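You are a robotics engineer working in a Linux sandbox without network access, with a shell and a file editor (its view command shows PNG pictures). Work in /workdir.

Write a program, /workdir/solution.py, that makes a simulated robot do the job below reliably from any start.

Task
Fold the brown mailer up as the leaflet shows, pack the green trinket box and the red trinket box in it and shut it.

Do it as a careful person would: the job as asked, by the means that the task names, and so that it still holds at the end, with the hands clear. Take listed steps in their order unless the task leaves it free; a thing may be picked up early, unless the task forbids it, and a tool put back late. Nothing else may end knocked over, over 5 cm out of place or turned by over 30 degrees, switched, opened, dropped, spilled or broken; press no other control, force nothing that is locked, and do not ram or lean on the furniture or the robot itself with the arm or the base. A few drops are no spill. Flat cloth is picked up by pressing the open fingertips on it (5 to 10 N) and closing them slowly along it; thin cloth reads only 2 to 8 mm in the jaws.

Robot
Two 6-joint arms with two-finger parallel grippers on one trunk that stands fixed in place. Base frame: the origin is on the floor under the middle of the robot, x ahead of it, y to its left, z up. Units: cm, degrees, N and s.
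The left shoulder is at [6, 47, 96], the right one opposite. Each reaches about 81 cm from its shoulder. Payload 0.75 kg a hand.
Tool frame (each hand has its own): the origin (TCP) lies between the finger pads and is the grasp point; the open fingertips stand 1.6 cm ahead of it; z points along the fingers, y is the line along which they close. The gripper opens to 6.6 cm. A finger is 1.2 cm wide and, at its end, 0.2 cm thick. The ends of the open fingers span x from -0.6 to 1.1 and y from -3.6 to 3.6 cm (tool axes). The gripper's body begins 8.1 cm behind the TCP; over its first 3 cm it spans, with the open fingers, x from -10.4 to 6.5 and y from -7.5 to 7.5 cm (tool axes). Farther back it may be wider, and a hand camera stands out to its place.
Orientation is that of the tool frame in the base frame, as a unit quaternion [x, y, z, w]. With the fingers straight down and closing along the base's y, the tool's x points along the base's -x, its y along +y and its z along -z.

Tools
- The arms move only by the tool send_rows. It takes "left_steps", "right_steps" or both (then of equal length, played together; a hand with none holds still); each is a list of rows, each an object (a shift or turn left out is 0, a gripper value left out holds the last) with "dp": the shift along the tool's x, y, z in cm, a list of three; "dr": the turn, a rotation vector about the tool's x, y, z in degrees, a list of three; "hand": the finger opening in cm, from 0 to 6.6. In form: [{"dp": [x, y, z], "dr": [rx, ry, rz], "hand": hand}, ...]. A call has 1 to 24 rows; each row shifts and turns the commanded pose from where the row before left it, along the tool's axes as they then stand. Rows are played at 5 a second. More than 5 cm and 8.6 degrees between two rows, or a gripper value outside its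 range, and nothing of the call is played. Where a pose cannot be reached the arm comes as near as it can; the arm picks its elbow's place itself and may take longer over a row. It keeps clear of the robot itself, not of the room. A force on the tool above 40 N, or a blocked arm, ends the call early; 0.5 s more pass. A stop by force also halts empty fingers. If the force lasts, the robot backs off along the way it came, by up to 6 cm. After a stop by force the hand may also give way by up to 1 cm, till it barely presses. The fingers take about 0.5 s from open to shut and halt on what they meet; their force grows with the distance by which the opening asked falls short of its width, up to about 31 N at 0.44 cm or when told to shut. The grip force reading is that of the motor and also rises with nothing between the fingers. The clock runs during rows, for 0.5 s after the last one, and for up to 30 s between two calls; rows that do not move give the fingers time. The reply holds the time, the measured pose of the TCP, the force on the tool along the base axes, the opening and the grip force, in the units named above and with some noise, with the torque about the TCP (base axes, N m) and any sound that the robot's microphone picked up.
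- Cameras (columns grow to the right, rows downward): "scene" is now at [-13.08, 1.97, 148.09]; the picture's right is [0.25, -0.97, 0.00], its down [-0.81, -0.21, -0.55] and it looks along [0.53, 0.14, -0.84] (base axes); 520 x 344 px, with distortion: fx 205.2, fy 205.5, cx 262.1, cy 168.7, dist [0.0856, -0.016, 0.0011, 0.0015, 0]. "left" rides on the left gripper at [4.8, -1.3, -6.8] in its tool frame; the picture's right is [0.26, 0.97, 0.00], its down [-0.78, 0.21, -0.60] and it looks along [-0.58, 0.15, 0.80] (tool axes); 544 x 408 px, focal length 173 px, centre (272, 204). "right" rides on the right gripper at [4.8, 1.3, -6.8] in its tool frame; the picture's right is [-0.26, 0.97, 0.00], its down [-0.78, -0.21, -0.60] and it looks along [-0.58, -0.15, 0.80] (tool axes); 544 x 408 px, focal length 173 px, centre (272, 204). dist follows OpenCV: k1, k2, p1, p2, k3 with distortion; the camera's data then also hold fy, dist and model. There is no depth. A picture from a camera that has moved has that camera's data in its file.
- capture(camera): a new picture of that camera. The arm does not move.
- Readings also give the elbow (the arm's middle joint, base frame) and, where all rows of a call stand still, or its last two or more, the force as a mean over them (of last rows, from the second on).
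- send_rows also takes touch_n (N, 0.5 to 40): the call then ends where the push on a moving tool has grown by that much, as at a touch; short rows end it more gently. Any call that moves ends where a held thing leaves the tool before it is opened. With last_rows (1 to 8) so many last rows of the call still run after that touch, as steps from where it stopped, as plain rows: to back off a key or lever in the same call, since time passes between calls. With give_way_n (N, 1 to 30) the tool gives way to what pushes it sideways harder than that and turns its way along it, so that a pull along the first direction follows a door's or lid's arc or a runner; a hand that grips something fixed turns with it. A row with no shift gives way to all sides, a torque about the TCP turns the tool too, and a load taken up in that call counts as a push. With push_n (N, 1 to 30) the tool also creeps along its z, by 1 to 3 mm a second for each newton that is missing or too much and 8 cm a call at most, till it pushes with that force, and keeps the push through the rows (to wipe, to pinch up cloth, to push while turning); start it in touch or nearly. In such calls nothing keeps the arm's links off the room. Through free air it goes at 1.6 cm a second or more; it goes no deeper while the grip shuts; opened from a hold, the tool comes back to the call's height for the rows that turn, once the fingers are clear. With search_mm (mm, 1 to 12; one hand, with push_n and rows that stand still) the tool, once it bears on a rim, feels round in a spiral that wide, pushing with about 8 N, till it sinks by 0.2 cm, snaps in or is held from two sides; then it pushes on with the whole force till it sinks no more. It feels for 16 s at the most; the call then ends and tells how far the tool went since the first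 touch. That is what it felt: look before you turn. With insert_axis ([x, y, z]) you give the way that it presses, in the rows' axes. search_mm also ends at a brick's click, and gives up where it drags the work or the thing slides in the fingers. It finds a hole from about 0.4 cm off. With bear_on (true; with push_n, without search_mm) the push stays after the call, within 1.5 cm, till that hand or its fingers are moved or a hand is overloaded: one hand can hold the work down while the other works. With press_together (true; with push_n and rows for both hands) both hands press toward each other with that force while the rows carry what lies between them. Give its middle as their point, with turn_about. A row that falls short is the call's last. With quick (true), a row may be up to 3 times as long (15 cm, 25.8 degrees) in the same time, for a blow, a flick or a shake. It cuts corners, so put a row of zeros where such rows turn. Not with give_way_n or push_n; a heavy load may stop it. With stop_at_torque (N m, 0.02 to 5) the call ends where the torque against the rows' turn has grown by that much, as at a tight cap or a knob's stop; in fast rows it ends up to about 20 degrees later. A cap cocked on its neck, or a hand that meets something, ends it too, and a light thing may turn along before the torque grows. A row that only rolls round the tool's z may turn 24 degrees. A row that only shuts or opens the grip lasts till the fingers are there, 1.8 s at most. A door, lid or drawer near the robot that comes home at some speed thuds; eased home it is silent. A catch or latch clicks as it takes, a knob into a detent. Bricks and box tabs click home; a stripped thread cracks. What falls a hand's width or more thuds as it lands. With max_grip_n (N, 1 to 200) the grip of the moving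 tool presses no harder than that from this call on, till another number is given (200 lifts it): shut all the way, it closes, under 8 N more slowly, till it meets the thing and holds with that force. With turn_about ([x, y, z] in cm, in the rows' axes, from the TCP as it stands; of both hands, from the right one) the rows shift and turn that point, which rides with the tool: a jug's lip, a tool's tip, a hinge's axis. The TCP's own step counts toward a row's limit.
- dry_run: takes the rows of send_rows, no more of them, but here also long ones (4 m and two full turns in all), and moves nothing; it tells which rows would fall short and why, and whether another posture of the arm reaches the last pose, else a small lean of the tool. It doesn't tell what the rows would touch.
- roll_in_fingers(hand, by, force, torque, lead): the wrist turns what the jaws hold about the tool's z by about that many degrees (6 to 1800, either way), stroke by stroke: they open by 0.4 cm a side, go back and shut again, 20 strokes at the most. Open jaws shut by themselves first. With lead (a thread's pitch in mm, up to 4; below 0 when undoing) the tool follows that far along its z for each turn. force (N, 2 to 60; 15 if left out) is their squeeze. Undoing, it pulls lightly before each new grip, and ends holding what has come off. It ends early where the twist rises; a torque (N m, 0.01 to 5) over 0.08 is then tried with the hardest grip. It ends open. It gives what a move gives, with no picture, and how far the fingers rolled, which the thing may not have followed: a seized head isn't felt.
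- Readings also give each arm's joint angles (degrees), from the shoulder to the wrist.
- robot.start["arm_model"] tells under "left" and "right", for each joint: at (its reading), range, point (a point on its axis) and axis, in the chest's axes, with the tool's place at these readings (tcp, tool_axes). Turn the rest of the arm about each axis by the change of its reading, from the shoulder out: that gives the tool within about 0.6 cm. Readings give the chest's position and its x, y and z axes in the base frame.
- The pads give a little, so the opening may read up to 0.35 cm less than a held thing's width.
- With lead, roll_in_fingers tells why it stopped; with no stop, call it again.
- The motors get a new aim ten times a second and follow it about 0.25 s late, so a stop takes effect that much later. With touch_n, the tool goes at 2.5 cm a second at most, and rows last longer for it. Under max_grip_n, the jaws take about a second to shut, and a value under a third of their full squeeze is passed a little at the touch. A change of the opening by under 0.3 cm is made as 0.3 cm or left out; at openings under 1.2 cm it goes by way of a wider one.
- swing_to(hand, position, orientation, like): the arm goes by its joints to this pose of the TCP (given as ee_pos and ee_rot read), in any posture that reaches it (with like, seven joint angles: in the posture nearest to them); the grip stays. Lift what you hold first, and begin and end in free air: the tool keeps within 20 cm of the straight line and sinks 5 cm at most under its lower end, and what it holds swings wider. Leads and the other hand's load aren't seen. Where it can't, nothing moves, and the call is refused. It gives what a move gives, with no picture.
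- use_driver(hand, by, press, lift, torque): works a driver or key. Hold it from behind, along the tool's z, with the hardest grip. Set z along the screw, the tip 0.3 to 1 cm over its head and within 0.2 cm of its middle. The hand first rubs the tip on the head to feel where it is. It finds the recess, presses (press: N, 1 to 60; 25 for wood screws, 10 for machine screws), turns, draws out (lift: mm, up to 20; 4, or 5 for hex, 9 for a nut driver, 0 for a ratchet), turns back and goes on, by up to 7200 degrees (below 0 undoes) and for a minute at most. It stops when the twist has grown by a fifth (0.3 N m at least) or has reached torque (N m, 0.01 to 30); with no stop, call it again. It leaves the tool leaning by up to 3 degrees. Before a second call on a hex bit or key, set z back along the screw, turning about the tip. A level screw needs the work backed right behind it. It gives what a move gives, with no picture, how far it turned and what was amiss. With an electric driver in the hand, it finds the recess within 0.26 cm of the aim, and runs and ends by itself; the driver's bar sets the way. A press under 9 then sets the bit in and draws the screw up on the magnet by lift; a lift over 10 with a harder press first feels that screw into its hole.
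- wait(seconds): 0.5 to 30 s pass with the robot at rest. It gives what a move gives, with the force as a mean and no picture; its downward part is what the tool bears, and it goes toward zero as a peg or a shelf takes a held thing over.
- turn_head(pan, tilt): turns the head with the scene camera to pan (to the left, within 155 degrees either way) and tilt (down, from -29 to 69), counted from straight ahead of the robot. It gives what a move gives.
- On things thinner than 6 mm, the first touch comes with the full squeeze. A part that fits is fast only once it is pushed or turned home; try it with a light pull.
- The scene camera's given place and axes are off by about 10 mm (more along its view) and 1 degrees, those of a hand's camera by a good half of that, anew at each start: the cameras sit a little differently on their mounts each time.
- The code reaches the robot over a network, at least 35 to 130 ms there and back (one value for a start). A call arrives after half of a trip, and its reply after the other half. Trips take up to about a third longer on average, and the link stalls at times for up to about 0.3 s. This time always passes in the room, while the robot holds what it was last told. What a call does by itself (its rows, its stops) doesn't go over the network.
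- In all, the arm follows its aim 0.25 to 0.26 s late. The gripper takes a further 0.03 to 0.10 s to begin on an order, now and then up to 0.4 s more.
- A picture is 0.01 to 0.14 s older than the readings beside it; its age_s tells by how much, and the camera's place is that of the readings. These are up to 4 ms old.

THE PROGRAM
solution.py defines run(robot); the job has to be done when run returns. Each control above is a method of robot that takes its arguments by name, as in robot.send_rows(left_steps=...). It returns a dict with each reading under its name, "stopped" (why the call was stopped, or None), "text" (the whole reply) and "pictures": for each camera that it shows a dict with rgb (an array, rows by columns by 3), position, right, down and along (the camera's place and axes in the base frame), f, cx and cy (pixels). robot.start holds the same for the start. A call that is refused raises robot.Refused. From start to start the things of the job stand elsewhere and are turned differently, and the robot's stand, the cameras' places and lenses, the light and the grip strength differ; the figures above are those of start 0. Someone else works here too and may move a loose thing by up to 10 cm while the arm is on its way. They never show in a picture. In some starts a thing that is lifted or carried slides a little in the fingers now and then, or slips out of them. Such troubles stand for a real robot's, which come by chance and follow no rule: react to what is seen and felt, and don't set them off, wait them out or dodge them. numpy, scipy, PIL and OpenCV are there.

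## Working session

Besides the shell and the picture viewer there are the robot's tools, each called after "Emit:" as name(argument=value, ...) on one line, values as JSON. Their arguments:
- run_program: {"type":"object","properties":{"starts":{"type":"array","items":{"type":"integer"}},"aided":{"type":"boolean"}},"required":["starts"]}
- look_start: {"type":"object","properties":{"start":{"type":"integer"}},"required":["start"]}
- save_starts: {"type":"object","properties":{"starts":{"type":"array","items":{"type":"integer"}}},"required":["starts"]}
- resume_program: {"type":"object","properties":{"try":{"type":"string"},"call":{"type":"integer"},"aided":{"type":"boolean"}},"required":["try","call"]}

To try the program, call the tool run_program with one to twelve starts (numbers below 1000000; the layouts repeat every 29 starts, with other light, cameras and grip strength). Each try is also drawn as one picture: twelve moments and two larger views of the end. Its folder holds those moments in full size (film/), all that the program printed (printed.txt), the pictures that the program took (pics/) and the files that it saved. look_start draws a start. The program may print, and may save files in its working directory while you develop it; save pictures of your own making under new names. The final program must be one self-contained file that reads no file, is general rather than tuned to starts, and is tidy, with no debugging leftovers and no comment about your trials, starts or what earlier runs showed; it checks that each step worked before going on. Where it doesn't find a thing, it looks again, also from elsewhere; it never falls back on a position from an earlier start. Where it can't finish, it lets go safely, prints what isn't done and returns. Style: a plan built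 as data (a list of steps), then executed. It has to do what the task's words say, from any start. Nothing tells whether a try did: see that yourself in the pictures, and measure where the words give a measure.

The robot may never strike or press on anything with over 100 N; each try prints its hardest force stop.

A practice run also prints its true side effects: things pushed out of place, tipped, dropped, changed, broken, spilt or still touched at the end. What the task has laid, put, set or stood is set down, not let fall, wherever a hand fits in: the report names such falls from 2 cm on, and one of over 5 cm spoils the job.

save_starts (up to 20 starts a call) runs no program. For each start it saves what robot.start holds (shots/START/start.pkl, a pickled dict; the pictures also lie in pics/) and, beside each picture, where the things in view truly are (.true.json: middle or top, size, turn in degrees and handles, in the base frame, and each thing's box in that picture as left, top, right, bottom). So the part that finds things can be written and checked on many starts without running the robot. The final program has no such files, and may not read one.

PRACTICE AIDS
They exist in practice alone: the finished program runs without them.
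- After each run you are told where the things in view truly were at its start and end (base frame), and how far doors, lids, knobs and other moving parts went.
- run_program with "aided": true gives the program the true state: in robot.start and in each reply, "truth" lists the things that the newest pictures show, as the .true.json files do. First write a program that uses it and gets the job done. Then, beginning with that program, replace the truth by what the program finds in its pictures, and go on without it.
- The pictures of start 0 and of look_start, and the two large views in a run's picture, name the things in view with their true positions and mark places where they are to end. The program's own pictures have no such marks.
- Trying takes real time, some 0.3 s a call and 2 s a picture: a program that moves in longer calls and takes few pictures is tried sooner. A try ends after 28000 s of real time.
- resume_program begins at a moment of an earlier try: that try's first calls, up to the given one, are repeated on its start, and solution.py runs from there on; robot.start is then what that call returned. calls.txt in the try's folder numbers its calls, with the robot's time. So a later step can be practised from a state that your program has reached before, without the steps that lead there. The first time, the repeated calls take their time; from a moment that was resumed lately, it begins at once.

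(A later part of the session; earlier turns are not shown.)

```bash
cd /workdir && cat runs/055_start13/out.txt | cut -c1-260 | tail -80; cat v2/pack.py
```

```text
## pack the second trinket box 761
    board 1.20 61.2 -6.6 74.6 99
    trinket red 1.84 err [0.0 0.0 0.0] -0 in mailer [11.8 21.4 1.6] -4 tilt 0
  plan right cost 1.2 gap 1.00 z[-0.3 0.5 -0.8] x[-0.3 -0.9 -0.4] 
    on r775 [12.2 20.6 3.2] e[1 0 -1] F[0 0 5] o0.0 g24 B=89 F=89 lbe=90 lfe=90 li=88 lo=90 lt=92 rbe=90 ri=89 ro=90 rt=90 |37.1 3.1 -76
    drawn r776 [12.8 19.2 3.2] e[0 0 0] F[-3 8 1] o0.0 g24 
{'green trinket box': ('37.0 5.9 75.4', 108.0), 'red trinket box': ('59.5 -3.9 75.7', 101.0), 'goods board': ('60.4 -7.4 74.3', 100.0)}
    drawn r777 [13.4 17.8 3.2] e[-1 0 0] F[-3 7 1] o0.0 g23 
{'green trinket box': ('37.0 5.9 75.4', 108.0), 'red trinket box': ('58.2 -4.8 75.7', 101.0), 'goods board': ('59.2 -8.2 74.3', 101.0)}
    drawn r778 [14.1 16.2 3.2] e[-1 -1 -1] F[-3 7 1] o0.0 g24 
{'green trinket box': ('37.0 5.9 75.4', 108.0), 'red trinket box': ('56.9 -5.8 75.7', 102.0), 'goods board': ('58.1 -9.2 74.3', 101.0)}
    drawn r779 [14.9 14.8 3.2] e[0 -1 0] F[-2 7 1] o0.0 g24 
{'green trinket box': ('37.0 5.9 75.4', 108.0), 'red trinket box': ('55.7 -6.9 75.7', 102.0), 'goods board': ('57.0 -10.2 74.3', 102.0)}
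    mis [0, 38, 2] 1
  => B=89 F=89 lbe=90 lfe=90 li=88 lo=90 lt=92 rbe=90 rfe=90 ri=89 ro=90 rt=90 |37.1 3.1 -76 | fit 0.0 0.0 0.2 [224, 219, 127] 
## pack the second trinket box 786
    board 1.28 57.0 -10.1 74.6 102
    trinket red 1.88 err [0.1 -0.1 0.0] -0 in mailer [14.3 15.5 1.6] -2 tilt 0
  plan right cost 5.4 gap -0.23 z[-0.1 0.2 -1.0] x[0.1 1.0 0.2] 
    trinket red 1.88 err [0.2 0.0 0.0] -2 in mailer [14.3 15.5 1.6] -2 tilt 0
    grip r798 [14.5 15.8 1.5] e[2 -1 -1] F[0 2 1] o4.3 g19 
    over r804 [3.0 -0.9 8.5] e[0 0 0] F[6 -3 1] o4.3 g19 
    down r807 [2.8 0.7 1.3] e[-1 1 0] F[-1 1 6] o4.3 g19 
    trinket red 1.86 err [0.1 -0.1 0.0] -1 in mailer [3.2 0.2 1.3] 1 tilt 0
  => B=89 F=89 lbe=90 lfe=90 li=88 lo=90 lt=92 rbe=90 rfe=90 ri=89 ro=90 rt=90 |37.1 2.4 -74 | fit 0.0 0.0 -0.6 [209, 220, 134] 
END calls 59 real 1088 s cpu 7 s

COLOURS = 'green', 'red'
def yaw_of(axes): return math.degrees(math.atan2(axes[1, 0], axes[0, 0]))
def in_mailer(w, p): return bool((abs((p - w.m.pos) @ w.m.R)[:2] < [6.5, 4.5]).all())
def ground_under(w, p):
    """The height of what a trinket box at p stands on."""
    centre, axes, half = w.things['board']
    return TABLE_Z + (THICK if in_mailer(w, p) else 2 * half[2] * (abs((p - centre) @ axes) < half)[:2].all())
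def spot_trinket(w, name, v, near, reach):
    """How well a view shows a trinket box near a place, and that box."""
    for reach in (reach, 1.5): score, near, yaw = find_trinket(v, name, np.r_[near[:2], ground_under(w, near) + 2 * TRINKET[2]], reach)
    log('    trinket', name, '%.2f' % score, against_truth(w, name, near - TRINKET[2] * UP, yaw))
    return score, (near - TRINKET[2] * UP, Rz(yaw), TRINKET)
def spot_board(w, v, near, reach):
    score, top, yaw = find_board(v, w.m, near, reach); log('    board %.2f' % score, fmt(top), yaw)
    if score > 0.68 or 'board' not in w.things: w.things['board'] = top - BOARD[2] * UP, Rz(yaw), BOARD
def look_down_on(rig, w, centre):
    a = rig.right; toward = SH[a.h] - centre; azimuth = math.degrees(math.atan2(toward[1], toward[0]))
    views = [((turn / 40) ** 2 + ((elevation - 68) / 20) ** 2 + ((distance - 20) / 8) ** 2, azimuth + turn, elevation, distance)
             for turn, elevation, distance in itertools.product((0, -25, -50), (45, 52, 60, 68, 76), (20, 25, 30))]
    go_and_see(rig, w, a, centre, views, 2.0); v = hand_view(rig, a); keep_view(w, v)
    return v
def see_trinket(rig, w, name):
    """Find a trinket box from close by. If it isn't there, look in the mailer and, with the head's camera, all round."""
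    near = w.things[name][0]
    for turn in range(5):
        v = look_down_on(rig, w, near)
        if not in_mailer(w, near): spot_board(w, v, w.things['board'][0], 6)
        score, box = spot_trinket(w, name, v, near, 14)
        if score > SURE or (score > 0.85 and in_mailer(w, near) and np.linalg.norm(box[0] - near) < 2):
            w.things[name] = box; near, last = box[0], near
            if np.linalg.norm((near - last)[:2]) < 6: break
        elif turn == 1 and w.m['F'] > 80: near = w.m.pos
        else:
            stand_by(rig, w, rig.right); near = spot_trinket(w, name, head_view(rig), near, 15 + 5 * turn)[1][0]
    else: raise Trouble('the %s trinket box is nowhere to be seen' % name)
    if in_mailer(w, near): w.packed.add(name)

SURE, GRASP_DEPTH = 1.3, 1.25
def grasp_axes(yaw, side, forward, flip): return Rz(yaw) @ rot([0, side, 0]) @ rot([forward, 0, 0]) @ frame(-UP, y=[flip, 0, 0])
def free_slot(w):
    """Where along the mailer's floor the next trinket box is to stand."""
    if not w.packed: return -2.8
    centre, axes, half = w.things[min(w.packed)]; x = (centre - w.m.pos) @ w.m.R[:, 0]
    return -np.sign(x) * np.clip(abs(w.m.R[:, 0] @ axes) @ half + 3.3 - abs(x), 1.5, 3.8)
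def pack_options(rig, w, name):
    """Take a trinket box across its short side and stand it on the mailer's floor. Jaws that come askew straighten it about half."""
    m, slot = w.m, free_slot(w); centre, axes, half = w.things[name]; walls = ('li', 'ri', 'lt', 'rt')
    def make(heading, skew, side, forward, flip):
        R, S = grasp_axes(heading + skew, side, forward, flip), grasp_axes(m.yaw + skew / 2, side / 2, forward, flip); ahead = 0.025 * forward
        p = centre + Rz(heading)[:, 1] * ahead + (half[2] - GRASP_DEPTH) * UP; to = m.at('floor', slot, 0.3 + ahead, THICK / 2 + 2 * half[2] - GRASP_DEPTH)
        return [Mark(p - R[:, 2] + 2.5 * UP, R, 6.6, m), Mark(p, R, 6.6, m, (name, 'board', 'table')), Mark(p + 4 * UP, R, 4.4, m, (name,)),
                Mark(to + 7.2 * UP - 1.5 * m.R[:, 1], S, 4.4, m), Mark(to + 4 * UP - 0.4 * m.R[:, 1], S, 4.4, m, walls), Mark(to, S, 5.1, m, ('floor', *walls, *w.packed))]
    for a, skew, side, forward, turn, flip in itertools.product(rig.arms, (0, 12, -12, 22, -22), (0, 7, -7, 13, -13), (0, 10, 20, 28, 35), (0, 180), (1, -1)):
        heading = yaw_of(axes) + turn; effort = reach_cost(a, centre, grasp_axes(heading + skew, side, forward, flip))
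        if effort < 3: yield option((skew / 20) ** 2 + (side / 11) ** 2 + (forward / 35) ** 2, a, make, heading, skew, side, forward, flip, counted=effort)
def check_trinket(rig, w, a, name):
    """See with the hand's camera that a trinket box stands where it was last seen."""
    centre, axes, _ = w.things[name]; v = hand_view(rig, a); keep_view(w, v); score, box = spot_trinket(w, name, v, centre, 1.5)
    if score < SURE - 0.2 or np.linalg.norm(box[0] - centre) > 0.7 or abs(box[1][:, 0] @ axes[:, 1]) > sind(9): raise Moved('the %s trinket box has moved' % name)
    return box[0] - centre
def draw_nearer(rig, w, name):
    """The shut fingers press on the lid of a trinket box that is too far off to grasp, and draw it toward the shoulder."""
    a = rig.right; centre, axes, half = w.things[name]; d = unit((SH[a.h] - centre) * [1, 1, 0])
    def make(R):
        p = centre + (half[2] - lowest(R, 0)) * UP + 0.8 * d
        return [Mark(p + 3 * UP, R, 0, w.m), Mark(p, R, 0, w.m, (name,)), Mark(p + 6.5 * d, R, 0, w.m, (name,))]
    efforts = [(lean, R, reach_cost(a, centre + half[2] * UP, R)) for lean, R in attitudes((20, 28, 36, 44, 52), 30, 15)]
    stroke = choose(w, [option((lean / 45) ** 2, a, make, R, counted=effort) for lean, R, effort in efforts if effort < 5]); describe(w, stroke)
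    begin(rig, w, stroke); k = stroke.marks[1]; rig.move(a, [(k.p + 0.7 * UP, k.R)], speed=1.0); rig.settle(a); rig.move(a, [(k.p, k.R, None, -4 * UP)], speed=0.4); trace(rig, a, 'on', True)
    for t in range(1, 5):
        rig.move(a, [(k.p + 1.6 * t * d, k.R, None, -4 * UP + 2 * d)], speed=0.6); trace(rig, a, 'drawn', True); log({n: (fmt(x['centre']), x['yaw']) for n, x in TRUTH.items() if 'mailer' not in n})
    withdraw(rig, a, 4 * UP); w.things[name] = centre + 6.5 * d, axes, half
def set_down(rig, a, p, R):
    """Lower what the jaws hold till it stands, and open them a little."""
    rig.move(a, [(p + 0.7 * UP, R)], speed=1.0); rig.settle(a); rig.move(a, [(p, R, None, -3 * UP)], speed=0.3); trace(rig, a, 'down', True)
    a.goal, a.gripping, wider = a.q.copy(), False, min(6.6, a.opening + 0.8); rig.move(a, [(*a.pose(), wider)]); rig.grip(a, wider, max_grip_n=200)
def fetch(rig, w, stroke, name):
    a, marks = stroke.arm, stroke.marks; begin(rig, w, stroke); shift = check_trinket(rig, w, a, name); centre, axes, half = w.things.pop(name); S = marks[-1].R
    slot = w.m.at('floor', free_slot(w), 0.3, THICK / 2 + half[2])
    try:
        rig.move(a, [(marks[1].p + shift, marks[1].R)], speed=1.0); rig.settle(a, 0.2, 2); rig.grip(a, 0, max_grip_n=20); rig.grip(a, 0); trace(rig, a, 'grip', True)
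        if not 3.7 < a.opening < 5.6: raise Trouble('the jaws missed the %s trinket box' % name)
        a.gripping = True; rig.move(a, [(marks[2].p, marks[2].R)], speed=1.2); a.held = S.T @ (slot - marks[-1].p), S.T @ w.m.R, half
        travel(rig, w, a, stroke.postures[3].q); rig.settle(a); trace(rig, a, 'over', True)
        if a.opening < 3.5: raise Slipped('the %s trinket box has slipped out' % name)
        rig.move(a, [(marks[4].p, S)], speed=1.0); set_down(rig, a, marks[5].p, S); rig.move(a, [(k.p, S) for k in marks[4:2:-1]], speed=1.5)
    except Trouble:
        p, R = a.pose()
        if a.gripping and a.opening > 3.5: set_down(rig, a, np.r_[p[:2], ground_under(w, p) + 2 * half[2] - GRASP_DEPTH], R); withdraw(rig, a, 6 * UP)
        raise
    finally:
        p = a.pose()[0]; w.things[name] = (np.r_[p[:2], ground_under(w, p) + half[2]], w.m.R, half) if a.held else (centre, axes, half); a.held = None
def pack(rig, w, stroke):
    """Pack a trinket box that can be grasped, or else draw one nearer."""
    waiting = [name for name in COLOURS if name not in w.packed]
    for name in waiting:
        see_trinket(rig, w, name)
        if name in w.packed: return
        for stroke in strokes(w, pack_options(rig, w, name), limit=6.5 if len(waiting) == 1 or name != waiting[0] else 5.5):
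            describe(w, stroke); fetch(rig, w, stroke, name); see_trinket(rig, w, name); return
    draw_nearer(rig, w, min(waiting, key=lambda name: np.linalg.norm(w.things[name][0] - SH['right'])))
```

View /workdir/runs/055_start13/film.png

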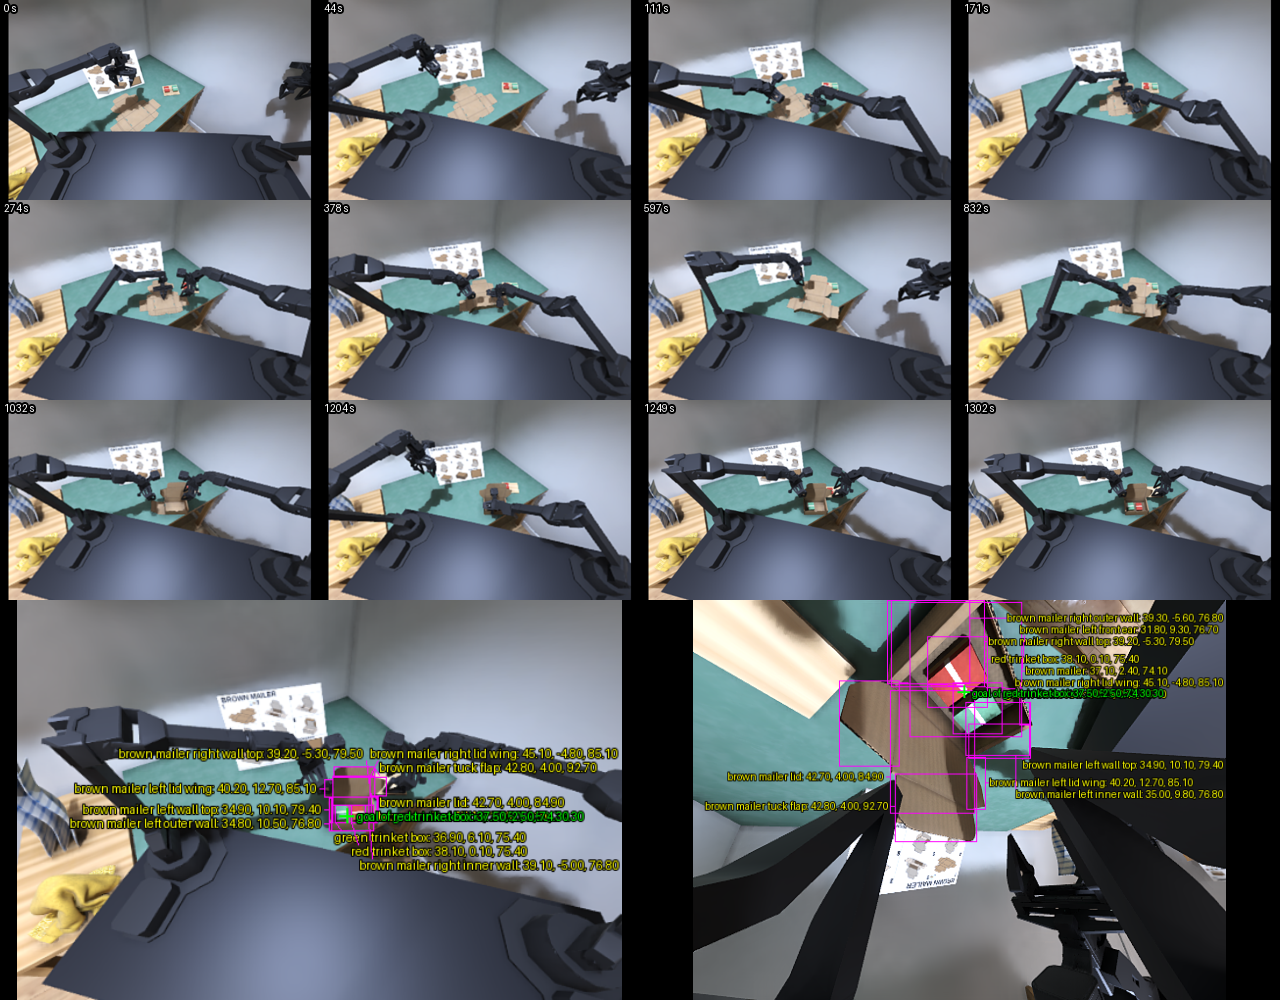

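```bash
cd /workdir; cat v2/steps.py v2/main.py v2/shift.py
```

```text
Step = collections.namedtuple('Step', 'what stage plan action subject result done')
def side_steps(side, word, stage):
    flap = side + 'o', side + 't', side + 'i'; shape = lambda *angles, **more: dict(zip(flap, angles), **more)
    return [Step('lift the %s side flap off the table' % word, stage, plan_lift, lift, (flap[2], 82), shape(5, 20, 4), lambda w: not lying(w.m, flap[2]) or rolled_in(w.m, side)),
            Step('raise the %s outer wall' % word, stage, plan_lift, lift, (flap[2], 82), shape(35, 30, 5), lambda w: w.m[flap[0]] > 27),
            Step('roll the %s inner wall over the ears' % word, stage, plan_roll, roll_side, (side,), shape(90, 90, 90, F=89, B=88), lambda w: rolled_in(w.m, side)),
            Step('press the %s wall home' % word, stage, plan_seat, seat, (side,), shape(90, 90, 90), lambda w: seated(w, side))]
def ear_step(ear, words, **more):
    return Step('fold the %s ear in' % words, 'walls', plan_ear, fold_ear, (ear,), {ear: 90, **more}, lambda w: w.m[ear] > (74 if ear[1] == 'f' else 80) or w.m[ear[0] + 'o'] > 24)
def wing_step(wing, word):
    return Step('fold the %s lid wing' % word, 'box', plan_wing, fold_wing, (wing,), {wing: 89}, lambda w: w.m[wing] > 80 or w.m['L'] > 68)
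PLAN = [Step('lift the front wall off the table', 'blank', plan_lift, lift, ('F', 160), dict(F=13), lambda w: not lying(w.m, 'F')),
        Step('raise the front wall', 'blank', plan_lift, lift, ('F', 160), dict(F=80, lfe=-25, rfe=-25), lambda w: w.m['F'] > 62),
        Step('lift a back ear as a handle', 'blank', plan_lift, lift, ('lbe', 172), dict(lbe=13), lambda w: not lying(w.m, 'lbe') or w.m['B'] > 15),
        Step('crease that ear', 'blank', plan_lift, lift, ('lbe', 172), dict(lbe=88), lambda w: w.m['lbe'] > 72 or w.m['B'] > 15),
        Step('raise the back wall', 'blank', plan_back, raise_back, (), dict(B=45), lambda w: w.m['B'] > 36 or w.m['rbe'] > 45),
        ear_step('rbe', 'right back', B=35), ear_step('rfe', 'right front', F=85), ear_step('lfe', 'left front', F=85),
        *side_steps('r', 'right', 'walls'), *side_steps('l', 'left', 'box'),
        *[Step('pack the %s trinket box' % which, 'box', None, pack, (), {}, lambda w, n=n: len(w.packed) >= n) for n, which in ((1, 'first'), (2, 'second'))],
        wing_step('lw', 'left'), wing_step('rw', 'right'),
        Step('fold the tuck flap', 'box', plan_tuck, fold_tuck, (), dict(L=20, T=32), lambda w: w.m['T'] > 22 or w.m['L'] > 68),
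        Step('tuck the lid in', 'box', plan_lid, shut_lid, (), dict(L=90, T=89), lambda w: w.m['L'] > 68),
        Step('press the lid shut', 'box', plan_press, press_lid, (), dict(L=91, T=89), lambda w: w.m['L'] > 82 and w.pressed['L'])]

def recover(rig, w):
    """Stop pushing, let go of the mailer and draw the hands back from it."""
    near = [a for a in rig.arms if np.linalg.norm(cloud_of(w.m)[0] - a.pose()[0], axis=1).min() < 7 or w.room(Posture(a, a.q, a.opening)) < 1.0]
    for a in rig.arms: a.gripping, a.held = False, None
    with contextlib.suppress(Trouble):
        if near: rig.play({a: [(a.q, min(6.6, a.opening + 1.5) if a.opening > 0.1 else None, np.zeros(3))] * 3 for a in near}, max_grip_n=200)
    for a in near:
        with contextlib.suppress(Trouble): withdraw(rig, a, -6 * a.pose()[1][:, 2])
def attempt(rig, w, step, ahead, settled):
    """One go at a step, or at sliding the mailer to where the steps ahead can be done. Returns whether the step itself was tried."""
    if not settled:
        path = better_place(rig, w, ahead)
        if path:
            slide(rig, w, path); return False
    stroke = step.plan(rig, w, *step.subject) if step.plan else None
    if stroke: describe(w, stroke)
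    heard = rig.clicks
    try: step.action(rig, w, stroke, *step.subject)
    finally: w.clicks[step.subject[0] if step.subject else None] += rig.clicks - heard
    w.m = w.m.copy(**step.result)
    return True
def execute(rig, w, plan):
    while True:
        todo = [step for step in plan if not step.done(w)]
        if not todo: return
        step = todo[0]; checkpoint(rig, w); log('##', step.what, BASE[0] + len(LOG) - 1); before = w.m; settled = w.stage == step.stage; w.tries[step.what] += settled or 0.4
        if w.tries[step.what] > 7: raise Trouble('could not ' + step.what)
        try:
            if attempt(rig, w, step, [later for later in todo if later.stage == step.stage], settled): w.stage = step.stage
        except NoRoom as trouble:
            log('  NOROOM', trouble); w.stage = None; recover(rig, w)
        except Trouble as trouble:
            log('  TROUBLE', trouble); recover(rig, w)
        look(rig, w, {name: (before[name], angle) for name, angle in step.result.items()})
        if stop_here(step, w): checkpoint(rig, w); return
def run(robot):
    resumed(robot); rig, w = Rig(robot), World(Mailer([40, 10, TABLE_Z + THICK / 2], np.eye(3)))
    try:
        if not restore(rig, w): survey(rig, w); look(rig, w, {})
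        execute(rig, w, PLAN)
    except (Trouble, Lost) as trouble: log('GIVE UP', trouble)
    except Exception: log(traceback.format_exc())
    finally: save_log()

def clearance(w, m):
    """How far the mailer is from the other things, and its floor from hanging over the table's edge."""
    X = cloud_of(m)[0]; point, normal = w.edge; floor = rectangle(m.pos, m.yaw, 8.3, 5.6)
    gaps = [box_gap((X - centre) @ axes, half).min() for name, (centre, axes, half) in w.things.items() if name != 'platform' and name not in w.packed]
    return min(((floor - point) @ normal).min() + 1.5, *gaps)
def slide_path(w, goal):
    """Places from the mailer's own to the goal (x, y, yaw) that are clear of other things, or None."""
    m = w.m; start = np.r_[m.pos[:2], m.yaw]; first = clearance(w, m)
    for bulge in sorted(itertools.product((0, -3, 3, -6), (0, -3, 3, 6), (0, -15, 15)), key=lambda b: np.linalg.norm(b * np.array([1, 1, 0.25]))):
        length = np.linalg.norm((abs(goal - start) + 2 * np.abs(bulge)) * [1, 1, 0.25]); steps = np.linspace(0, 1, math.ceil(length / 2.2) + 1)
        path = [m.placed(*(start + (goal - start) * t + 4 * t * (1 - t) * np.array(bulge))) for t in steps]
        if all(clearance(w, place) > min(0.9, first - 0.3 + t * length / 8) for place, t in zip(path[1:], steps[1:])): return path
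    return None

DRAG_SPOTS = {'left': ((-5, 0), (-5, 8.3), (-11, 0), (0, 15), (-5, -8.3), (-5, 18)), 'right': ((6, -3), (11, 0), (10.5, -8.2), (16.5, -2), (5, -8.5), (6, 8.3))}
def drag_options(a, path):
    def make(spot, R, share):
        marks = [Mark(place.at('floor', *spot, THICK / 2 - lowest(R, 0)), R, 0, place, (*NAMES, 'table')) for place in path]
        return [Mark(marks[0].p + 3 * UP, R, 0, path[0])] + marks
    for spot, (lean, R) in itertools.product(DRAG_SPOTS[a.h], attitudes((0, 14, 28, 40), 90)):
        effort = max(reach_cost(a, place.at('floor', *spot), R) for place in (path[0], path[-1]))
        if effort < 3: yield option((lean / 35) ** 2 + 0.05 * max(0, 12 - math.hypot(*spot)), a, make, spot, R, 0, counted=effort)
def drag(rig, w, path):
    """A fingertip of each hand presses on the flat blank and slides it."""
    stroke = choose_pair(rig, w, drag_options(rig.right, path), lambda a, stroke: drag_options(a, path), in_step=True); describe(w, stroke); pair = stroke, stroke.hold; force = 7.0
    for own in pair:
        (begin if own is stroke else approach)(rig, w, own); k = own.marks[1]; rig.move(own.arm, [(k.p + 0.7 * UP, k.R)], speed=1.0); rig.move(own.arm, [(k.p, k.R, None, -5 * UP)], speed=0.4); bear_down(rig, own.arm, force)
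    for i in range(2, len(stroke.marks)):
        plans = {}
        for own in pair:
            a, k = own.arm, own.marks[i]; a.planted = False; down = np.clip(-a.load[2] + 0.6 * (force - a.force[2]), 2, 14); step = k.p - own.marks[i - 1].p
            plans[a] = rig.rows(a, [(np.r_[k.p[:2], a.pose()[0][2]], k.R, None, 0.4 * force * step / max(np.linalg.norm(step), 0.5) - down * UP)], 0.7)
        n = max(map(len, plans.values())); rig.play({a: stretched(rows, n) for a, rows in plans.items()}); trace(rig, rig.left, 'drag'); trace(rig, rig.right, 'drag', True)
    for own in pair: withdraw(rig, own.arm, 4 * UP)
def carry(rig, w, path):
    """One hand takes the mailer by its front wall and slides it."""
    def make(x, side, flip):
        marks = [Mark(place.at('F', x, -9.0), place.axes('F') @ rot([0, 0, side]) @ frame([0, 1, 0], y=[0, 0, flip]), 3.0, place, ('F',)) for place in path]
        first, last = marks[0], marks[-1]
        return [Mark(first.p - 4.5 * first.R[:, 2], first.R, 3.0, path[0]), *marks, Mark(last.p - 4.5 * last.R[:, 2], last.R, 3.0, path[-1])]
    spots = (-2.4, 2.4) if any(rolled_in(w.m, side) for side in 'lr') else (-2.4, 2.4, -5, 5)
    stroke = choose(w, [option(abs(x) / 10 + (side / 30) ** 2, a, make, x, side, flip) for a, x, side, flip in itertools.product(rig.arms, spots, (0, 20, -20, 35, -35), (1, -1))])
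    a, marks = stroke.arm, stroke.marks; describe(w, stroke); begin(rig, w, stroke); take(rig, a, marks[1]); trace(rig, a, 'grip')
    rig.move(a, [(k.p + 0.15 * UP, k.R) for k in marks[2:-1]], speed=1.2, turn=3); rig.move(a, [(marks[-2].p, marks[-2].R)]); rig.settle(a, 0.2, 2); trace(rig, a, 'carried', True); release(rig, a, 3.0, 5)
def slide(rig, w, path):
    """Slide the mailer along the path, as far as the hands get in one go."""
    for part in (path, path[:len(path) // 2 + 1], path[:3]):
        with contextlib.suppress(NoRoom):
            (carry if w.m['F'] > 55 else drag)(rig, w, part); w.m = part[-1]; return
    raise Trouble('the mailer cannot be slid')

HOMES = {'blank': (40, 10, -75), 'walls': (36.5, 2, -86), 'box': (37, 2, -86)}
PLACES = np.array(list(itertools.product(np.arange(28.5, 45, 1.5), np.arange(-2.5, 23, 1.5), np.arange(-104, -34, 6))))
def remoteness(place, other): return np.linalg.norm((np.asarray(place) - other) * [1.2, 1, 0.2], axis=-1)
def shapes_before(m, steps):
    """The mailer's shape as each of the steps will find it."""
    return list(itertools.accumulate(steps[:-1], lambda shape, step: shape.copy(**step.result), initial=m))
def hardship(rig, w, steps, m):
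    """How hard the steps are with the mailer lying so: the worst cost, and much more for each one from the first that can't be done."""
    worst = 0.0
    for i, (step, shape) in enumerate(zip(steps, shapes_before(m, steps))):
        try: worst = max(worst, step.plan(rig, w.having(shape), *step.subject).cost) if step.plan else worst
        except NoRoom: return worst + 20 * (len(steps) - i)
    return worst
def better_place(rig, w, steps):
    """The way to a place where the hands can do these steps, or None if the mailer may as well stay."""
    lowest_shape = w.m.copy(B=17) if 17 < w.m['B'] < 60 else w.m; here = np.r_[w.m.pos[:2], w.m.yaw]
    best, path, tried = hardship(rig, w, steps, w.m) - 0.5 + 10 * (clearance(w, lowest_shape) < 0.3), None, [here]; log('  here %.1f' % best)
    for place in PLACES[np.argsort(remoteness(PLACES, HOMES[steps[0].stage]) + 0.1 * remoteness(PLACES, here))]:
        if best < 4.2 + 0.35 * len(tried) or len(tried) > 12: break
        if remoteness(tried, place).min() < 2.2 or clearance(w, lowest_shape.placed(*place)) < 1.2: continue
        way = slide_path(w, place); tried.append(place); cost = hardship(rig, w, steps, way[-1]) if way else np.inf; log('  place', fmt(place), '%.1f' % cost)
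        if cost < best: best, path = cost, way
    return path
```

```bash
cd /workdir && cat v2/plan.py v2/base.py; cat /tmp/lay.py /tmp/feas.py /tmp/a.py
```

```text
LIMITS = np.array([[-170, 170], [-100, 68], [10, 170], [-171, 171], [12, 122], [-171, 171]])
def _skin():
    g = np.mgrid[-20:20:0.9, -11:27:0.9].reshape(2, -1).T; k = LABELS[((g[:, 1] + 13) * 20).astype(int), ((g[:, 0] + 21) * 20).astype(int)]
    half = len(RIM) // 2
    return np.vstack([np.c_[g, 0 * k][k >= 0], RIM[:half] * [1, 1, 0]]), np.r_[k[k >= 0], RIM_OWNER[:half]]
SKIN, SKIN_OWNER = _skin()
def skin(m):
    R, t = m.frames()[:2]; return np.einsum('nij,nj->ni', R[SKIN_OWNER], SKIN) + t[SKIN_OWNER]
BODY = np.array([[-0.5, 0, -10.35, 1.8, 7.5, 1.1], [-5.3, 0, -13.1, 5.9, 2.3, 2.2], [3.4, 0, -9.9, 2.6, 2.4, 1.0], [-1, 0, -20, 3.4, 3.8, 5.0]])
BODY_POINTS = np.vstack([b[:3] + b[3:] * np.stack(np.meshgrid(*[np.linspace(-1, 1, int(h / 1.6) + 2) for h in b[3:]]), -1).reshape(-1, 3) for b in BODY])
@functools.lru_cache(None)
def finger_points(opening, step=0.25):
    s = np.r_[np.arange(-0.1, 3, step), np.arange(3, 7.6, 2 * step)]
    return np.vstack([np.c_[x, b * (opening / 2 + y), -s] for x in (np.minimum(0.5 + 0.26 * s, 2.2), -np.minimum(0.5 + 0.4 * s, 3.0)) for b in (1, -1) for y in (0.095 * s, np.minimum(0.22 + 0.43 * s, 2.5))])
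def hand_gaps(X, opening):
    """Distances of points (in the tool's axes, from between the fingertips) to the fingers and to the hand's body."""
    u, s, big = abs(X[:, 1]) - opening / 2, -X[:, 2], np.maximum; t = np.minimum(s, 6.3); x = abs(X[:, 0] + 0.07 * t) - 0.5 - 0.33 * t
    finger = big(big(big(0.095 * s - u, (u - 0.22 - 0.43 * s) * 0.92), big(u - 2.5, x * 0.95)), big(-0.1 - s, s - 9.3))
    return finger, functools.reduce(np.minimum, [box_gap(X - b[:3], b[3:]) for b in BODY])
def box_gap(X, half):
    d = abs(X) - half; return np.maximum(np.maximum(d[:, 0], d[:, 1]), d[:, 2])
class Posture:
    """The room that an arm takes up: points of its fingers, of its hand's body and of its forearm's middle line."""
    def __init__(s, a, q, opening):
        p, s.R, _, pivots = chain(a.h, q + a.zero); s.p = p + s.R @ a.tip + a.base; s.q, s.opening, s.held = q, opening, a.held
        s.fingers = s.p + finger_points(round(opening, 1), 0.5) @ s.R.T; s.body = s.p + BODY_POINTS @ s.R.T
        s.forearm = pivots[2] + (pivots[3] - pivots[2]) * np.linspace(0, 1, 13)[:, None]
    def near(s, X):
        """Which of the points are near the hand, and their distances to its fingers and to its body."""
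        X = (X - s.p) @ s.R; close = box_gap(X - [-2, 0, -12], np.array([14.5, 13.5, 17])) < 0
        return close, *hand_gaps(X[close], s.opening)
    def apart(s, taken, least=-np.inf):
        """By how much the arm is clearer than it has to be of the room that the other one takes."""
        hand, forearm = taken; _, fingers, body = s.near(hand); gap = min(body.min(initial=9) - 1.7, fingers.min(initial=9) - 1.0)
        if gap < least: return gap
        return min(gap, np.min(hand_gaps((forearm - s.p) @ s.R, s.opening)) - 6.0, cdist(np.vstack(taken), s.forearm[4::2]).min() - 6.0)
def thinned(X, size): return X[np.unique(np.round(X / size), axis=0, return_index=True)[1]]
def sweep(postures):
    """The room that an arm takes up in several postures: points of the hand and of the forearm."""
    return thinned(np.vstack([x for p in postures for x in (p.fingers, p.body)]), 1.2), thinned(np.vstack([p.forearm for p in postures]), 2.0)
def standing(a): return sweep([Posture(a, a.q, a.opening)])

class World:
    """The mailer, the table's edge, and the other things as boxes (centre, axes, half size)."""
    def __init__(s, m):
        s.m = m; s.edge = None; s.pressed, s.clicks = collections.Counter(), collections.Counter(); s.packed = set(); s.stage = None; s.tries = collections.Counter(); s.things = {'platform': (np.array([0, 0, 74.0]), np.eye(3), np.array([18.8, 70, 9.3]))}
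    def having(s, m):
        other = copy.copy(s); other.m = m; return other
    def gaps(s, posture, cloud, touch):
        fingers, body = posture.fingers, posture.body
        yield min(body[:, 2].min() - TABLE_Z - 1.2, 9 if 'table' in touch else fingers[:, 2].min() - TABLE_Z - 0.2)
        close, finger_gap, body_gap = posture.near(cloud[0]); allowed = np.array([n in touch for n in NAMES])
        yield min(body_gap.min(initial=9) - 0.7, finger_gap[~allowed[cloud[1][close]]].min(initial=9) - 0.4)
        yield cdist(cloud[0][cloud[0][:, 2] > posture.forearm[:, 2].min() - 7], posture.forearm[5:]).min(initial=9) - 5.4
        for name, (centre, axes, half) in s.things.items():
            yield min(box_gap((body - centre) @ axes, half).min() - 1.0, box_gap((posture.forearm - centre) @ axes, half).min() - 5.0,
                      9 if name in touch else box_gap((fingers - centre) @ axes, half).min() - 0.6)
        if posture.held:
            centre, axes, half = posture.held; yield min(box_gap(((cloud[0] - posture.p) @ posture.R - centre) @ axes, half).min(), posture.p[2] - TABLE_Z - 4.0) - 0.5
    def room(s, posture, cloud=None, touch=(), other=None, least=-np.inf):
        """By how much the arm is clearer than it has to be. touch: what the fingers may meet."""
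        room = posture.apart(other, least) if other else 9.0
        for gap in s.gaps(posture, cloud or cloud_of(s.m), touch):
            if room < least: break
            room = min(room, gap)
        return room

class Mark:
    """A pose on a stroke, with the mailer's shape there, what the fingers may touch and how they push. alone: the other hand isn't there yet."""
    def __init__(s, p, R, opening, m, touch=(), load=None, alone=False):
        s.p, s.R, s.opening, s.m, s.touch, s.load, s.alone = p, R, opening, m, touch, np.zeros(3) if load is None else load, alone
    def __iter__(s): return iter((s.p, s.R, s.opening, s.load))
def cloud_of(m):
    """Points all over the mailer, and the panel that each belongs to."""
    if isinstance(m, tuple): return m
    if 'cloud' not in m.memo(): m.known['cloud'] = skin(m), SKIN_OWNER
    return m.known['cloud']
def joined(shapes):
    X, owner = map(np.concatenate, zip(*map(cloud_of, shapes))); ix = np.unique(np.c_[np.round(X / 0.6), owner], axis=0, return_index=True)[1]
    return X[ix], owner[ix]
def strain(q):
    """How awkward a posture is: stretched, near a joint's stop or near the wrist's dead point."""
    return (max(0, 45 - q[2]) / 20) ** 2 + (max(0, 30 - q[4]) / 14) ** 2 + (max(0, q[1] - 58) / 9) ** 2 + (max(0, abs(q[5]) - 140) / 40) ** 2 + (max(0, q[2] - 140) / 15) ** 2
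def allowed(q, slack=0.0): return q is not None and (q > LIMITS[:, 0] - slack).all() and (q < LIMITS[:, 1] + slack).all()
def reach_cost(a, p, R):
    q = a.solve(p, R); return strain(q) if allowed(q, 6) else np.inf
def tightness(gap): return 2.5 * max(0, 1 - gap) ** 2

class Stroke:
    """A way for one arm through some marks. It may come with the stroke by which the other arm holds the mailer."""
    def __init__(s, arm, marks, postures, cost, gap):
        s.arm, s.marks, s.postures, s.cost, s.gap, s.hold = arm, marks, postures, cost, gap, None
    def taken(s): return sweep([p for p, k in zip(s.postures, s.marks) if not k.alone])
def joints_for(a, marks):
    out = []
    for k in marks:
        q = a.solve(k.p, k.R)
        if not allowed(q) or (out and abs(q - out[-1]).max() > 100): return None
        out.append(q)
    return out
def strokes(w, options, other=None, least=-0.25, limit=9.0):
    """The strokes that are within reach and clear, cheapest first. options: (cost, arm, function that gives the marks, the strain in that cost)."""
    ready = []
    for n, (cost, a, make, counted) in enumerate(sorted(options, key=lambda option: option[0])):
        while ready and ready[0][0] <= cost: yield heapq.heappop(ready)[2]
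        if cost > limit: break
        marks = make(); joints = joints_for(a, marks)
        if joints is None: continue
        cost += max(map(strain, joints)) - counted; gap, postures = 1.0, []
        for k, q in list(zip(marks, joints))[::-1]:
            postures.insert(0, Posture(a, q, k.opening)); gap = min(gap, w.room(postures[0], cloud_of(k.m), k.touch, None if k.alone else other, least))
            if gap < least: break
        else:
            cost += tightness(gap); heapq.heappush(ready, (cost, n, Stroke(a, marks, postures, cost, gap)))
    yield from (stroke for cost, _, stroke in sorted(ready) if cost <= limit)
def choose(w, options, **limits):
    for stroke in strokes(w, options, **limits): return stroke
    raise NoRoom('there is no room for the hand')
def choose_beside(rig, w, a, options):
    """The stroke for one hand while the other one stays where it is."""
    return choose(w, [o for o in options if o[1] is a], other=standing(rig.other(a)), least=-0.9, limit=16)
def choose_pair(rig, w, options, holders, in_step=False, least=-0.25):
    """A stroke for one hand, and one by which the other hand holds the mailer. holders(arm, stroke) gives the options for that."""
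    best, cost, pools = None, 12.0, {}
    for stroke in itertools.islice(strokes(w, options, limit=8), 30):
        if stroke.cost + 0.3 > cost: break
        b = rig.other(stroke.arm)
        if b not in pools: pools[b] = itertools.tee(itertools.islice(strokes(w, holders(b, stroke), limit=5), 200), 1)[0]
        for hold in copy.copy(pools[b]):
            if stroke.cost + hold.cost > cost - 0.1: break
            gap = 1.0
            for i, (k, posture) in enumerate(zip(hold.marks[::-1], hold.postures[::-1])):
                if gap > least and not k.alone: gap = min(gap, posture.apart(sweep([stroke.postures[-1 - i]]) if in_step else stroke.taken, least))
            total = stroke.cost + hold.cost + tightness(gap - least - 0.25)
            if gap > least and total < cost: best, stroke.hold, cost = stroke, hold, total
    if best is None: raise NoRoom('there is no room for both hands')
    best.cost = cost
    return best
@functools.lru_cache(None)
def attitudes(leans, turn, around=30):
    """Tool axes that point down with these leans, in all directions and spun about the fingers."""
    return [(lean, rot(lean * np.array([cosd(az), sind(az), 0])) @ np.diag([-1.0, 1, -1]) @ Rz(spin))
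            for lean in leans for az in range(0, 360 if lean else 1, around) for spin in range(0, 360, turn)]

def raised(a, q, height, radius=99.0):
    """The posture with the fingertips at least that high, and the wrist no farther out than radius."""
    p, R = a.pose(q); p = p + max(0, TABLE_Z + height - p[2]) * UP; wrist = p - R[:, 2] * (HAND + 1.5) - SH[a.h]
    r = math.hypot(*wrist[:2]); p[:2] -= wrist[:2] / r * max(0, r - min(radius, math.sqrt(max(58.5 ** 2 - wrist[2] ** 2, 100))))
    up = a.solve(p, R)
    return up if allowed(up, 2) and abs(up - q).max() < 110 else q
def route(w, a, q1, opening, other, margin):
    """Postures that lead from the arm's goal to q1 through free air."""
    q0, best = a.goal, (-np.inf, None)
    room = lambda q: min(w.room(Posture(a, q, o), other=other) for o in {round(opening, 1), round(a.opening, 1)})
    ends = [(a.pose(q)[0], room(q)) for q in (q0, q1)]
    for h0, h1, radius in [(0, 0, 99)] + [(h, k, r) for r in (99, 40, 28) for h, k in ((10, 10), (17, 17), (26, 0), (0, 26), (26, 26), (32, 32))]:
        via = [q0, raised(a, q0, h0), raised(a, q0, h0, radius), raised(a, q1, h1, radius), raised(a, q1, h1), q1]; worst = np.inf
        for u, v in zip(via, via[1:]):
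            n = int(abs((v - u) * [1, 1, 0.9, 0.4, 0.45, 0.25]).max() / 1.6)
            for t in np.arange(1, n + 1) / max(n, 1):
                if worst < best[0]: break
                q = u + (v - u) * t; p = a.pose(q)[0]
                worst = min(worst, room(q) - min([margin] + [gap - 0.3 + 0.2 * np.linalg.norm(p - end) for end, gap in ends]))
        if worst > best[0]: best = worst, [v for u, v in zip(via, via[1:]) if abs(v - u).max() > 0.01]
        if worst >= 0: break
    if best[0] < 0.1 - margin: raise NoWay('there is no free way for the %s arm' % a.h)
    return best[1]
def travel(rig, w, a, q1, opening=None, margin=1.5):
    """Take the arm through free air to the posture q1."""
    rows, q0 = [], a.goal; a.planted = False
    for q in route(w, a, q1, a.opening if opening is None else opening, standing(rig.other(a)), margin):
        rows += [(v, None, np.zeros(3)) for v in rig.blend(a, q0, q)]; q0 = q
    rows += [(q1, None, np.zeros(3))]; rows[len(rows) // 2] = (rows[len(rows) // 2][0], opening, np.zeros(3))
    rig.play({a: rows})
import collections
import contextlib
import copy
import functools
import heapq
import itertools
import math
import re
import numpy as np
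import cv2
from scipy.spatial.distance import cdist
from scipy.spatial.transform import Rotation as Rot

def unit(v):
    v = np.asarray(v, float); return v / np.linalg.norm(v)
def frame(z, y=None, x=None):
    z = unit(z)
    if y is not None:
        y = unit(np.asarray(y, float) - z * np.dot(y, z)); x = np.cross(y, z)
    else:
        x = unit(np.asarray(x, float) - z * np.dot(x, z)); y = np.cross(z, x)
    return np.column_stack([x, y, z])
def rv(R): return np.degrees(cv2.Rodrigues(np.ascontiguousarray(R))[0].ravel()) if 0 < np.trace(R) < 2.999 else Rot.from_matrix(R).as_rotvec(degrees=True)
def rot(v): return cv2.Rodrigues(np.radians(np.asarray(v, float)))[0]
def Rz(a): return rot([0, 0, a])
def ortho(M):
    u, _, vt = np.linalg.svd(M); return u @ vt
def sind(a): return math.sin(math.radians(a))
def cosd(a): return math.cos(math.radians(a))
UP = np.array([0, 0, 1.0])
CAM_R = {'left': ortho(np.array([[0.26, 0.97, 0], [-0.78, 0.21, -0.6], [-0.58, 0.15, 0.8]]).T),
         'right': ortho(np.array([[-0.26, 0.97, 0], [-0.78, -0.21, -0.6], [-0.58, -0.15, 0.8]]).T)}
CAM_P = {'left': np.array([4.8, -1.3, -6.8]), 'right': np.array([4.8, 1.3, -6.8])}
SH = {'left': np.array([6, 47, 96.]), 'right': np.array([6, -47, 96.])}
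exec(open('/tmp/feas.py').read().split("if __name__")[0])
Mailer_=Mailer
LAY=pickle.load(open('/workdir/dev/lay.pkl','rb'))
def world(s):
    l=LAY[s]; m=l['m']; m=Mailer(m.pos,m.R,m.ang) if hasattr(m,'pos') else Mailer(*m); w=World(m); w.edge=l['edge']
    if l['leaflet'] is not None: w.things['leaflet']=l['leaflet']
    T=list(l['T'].values()) if isinstance(l['T'],dict) else l['T']
    for t in T: w.things[t['name'].split()[0]]=np.array(t['centre']),Rz(t['yaw']),TRINKET
    c=np.mean([t['centre'] for t in T],0); w.things['board']=np.r_[c[:2],74.3],Rz(T[0]['yaw']),BOARD
    return w
exec(open('/workdir/v2/lib.py').read())
class Robot: start = load(4)
rig=Rig(Robot); w0=World(None)
def nominal():
    m=Mailer([0,0,74.14],np.eye(3)); out=[]
    for st in PLAN: out.append(m); m=m.copy(**st.result)
    return out
NOM=nominal(); KEEP=[i for i,s in enumerate(PLAN) if s.plan is not plan_seat]
def cost(i,x,y,yaw,w=w0):
    st=PLAN[i]
    try: return st.plan(rig,w.having(NOM[i].placed(x,y,yaw)),*st.subject).cost
    except NoRoom: return np.inf
if __name__=='__main__':
    for i in KEEP:
        out=[]
        for p in ([(39,13,-76),(39,19,-80),(37,13,-55)] if i<5 else [(37,3.5,-86),(38,9,-80),(35,12,-70)]):
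            t=time.time(); c=cost(i,*p); out.append('%.1f (%.1fs)'%(c,time.time()-t))
        print(PLAN[i].what,*out)
exec(open('/workdir/v2/lib.py').read())
def load_state(run,start,call):
    S=pickle.load(open('/workdir/runs/%03d_start%s/states.pkl'%(run,start),'rb')); arms,head,d,last=pickle.loads(S[call])
    class Robot: start=load(4)
    rig=Rig(Robot); w=World(None); w.__dict__.update(d); w.m=Mailer(*d['m']); WORLD[:]=[w]
    for a,x in zip(rig.arms,arms): a.__dict__.update(x); a.q=a.goal.copy()
    return rig,w
```

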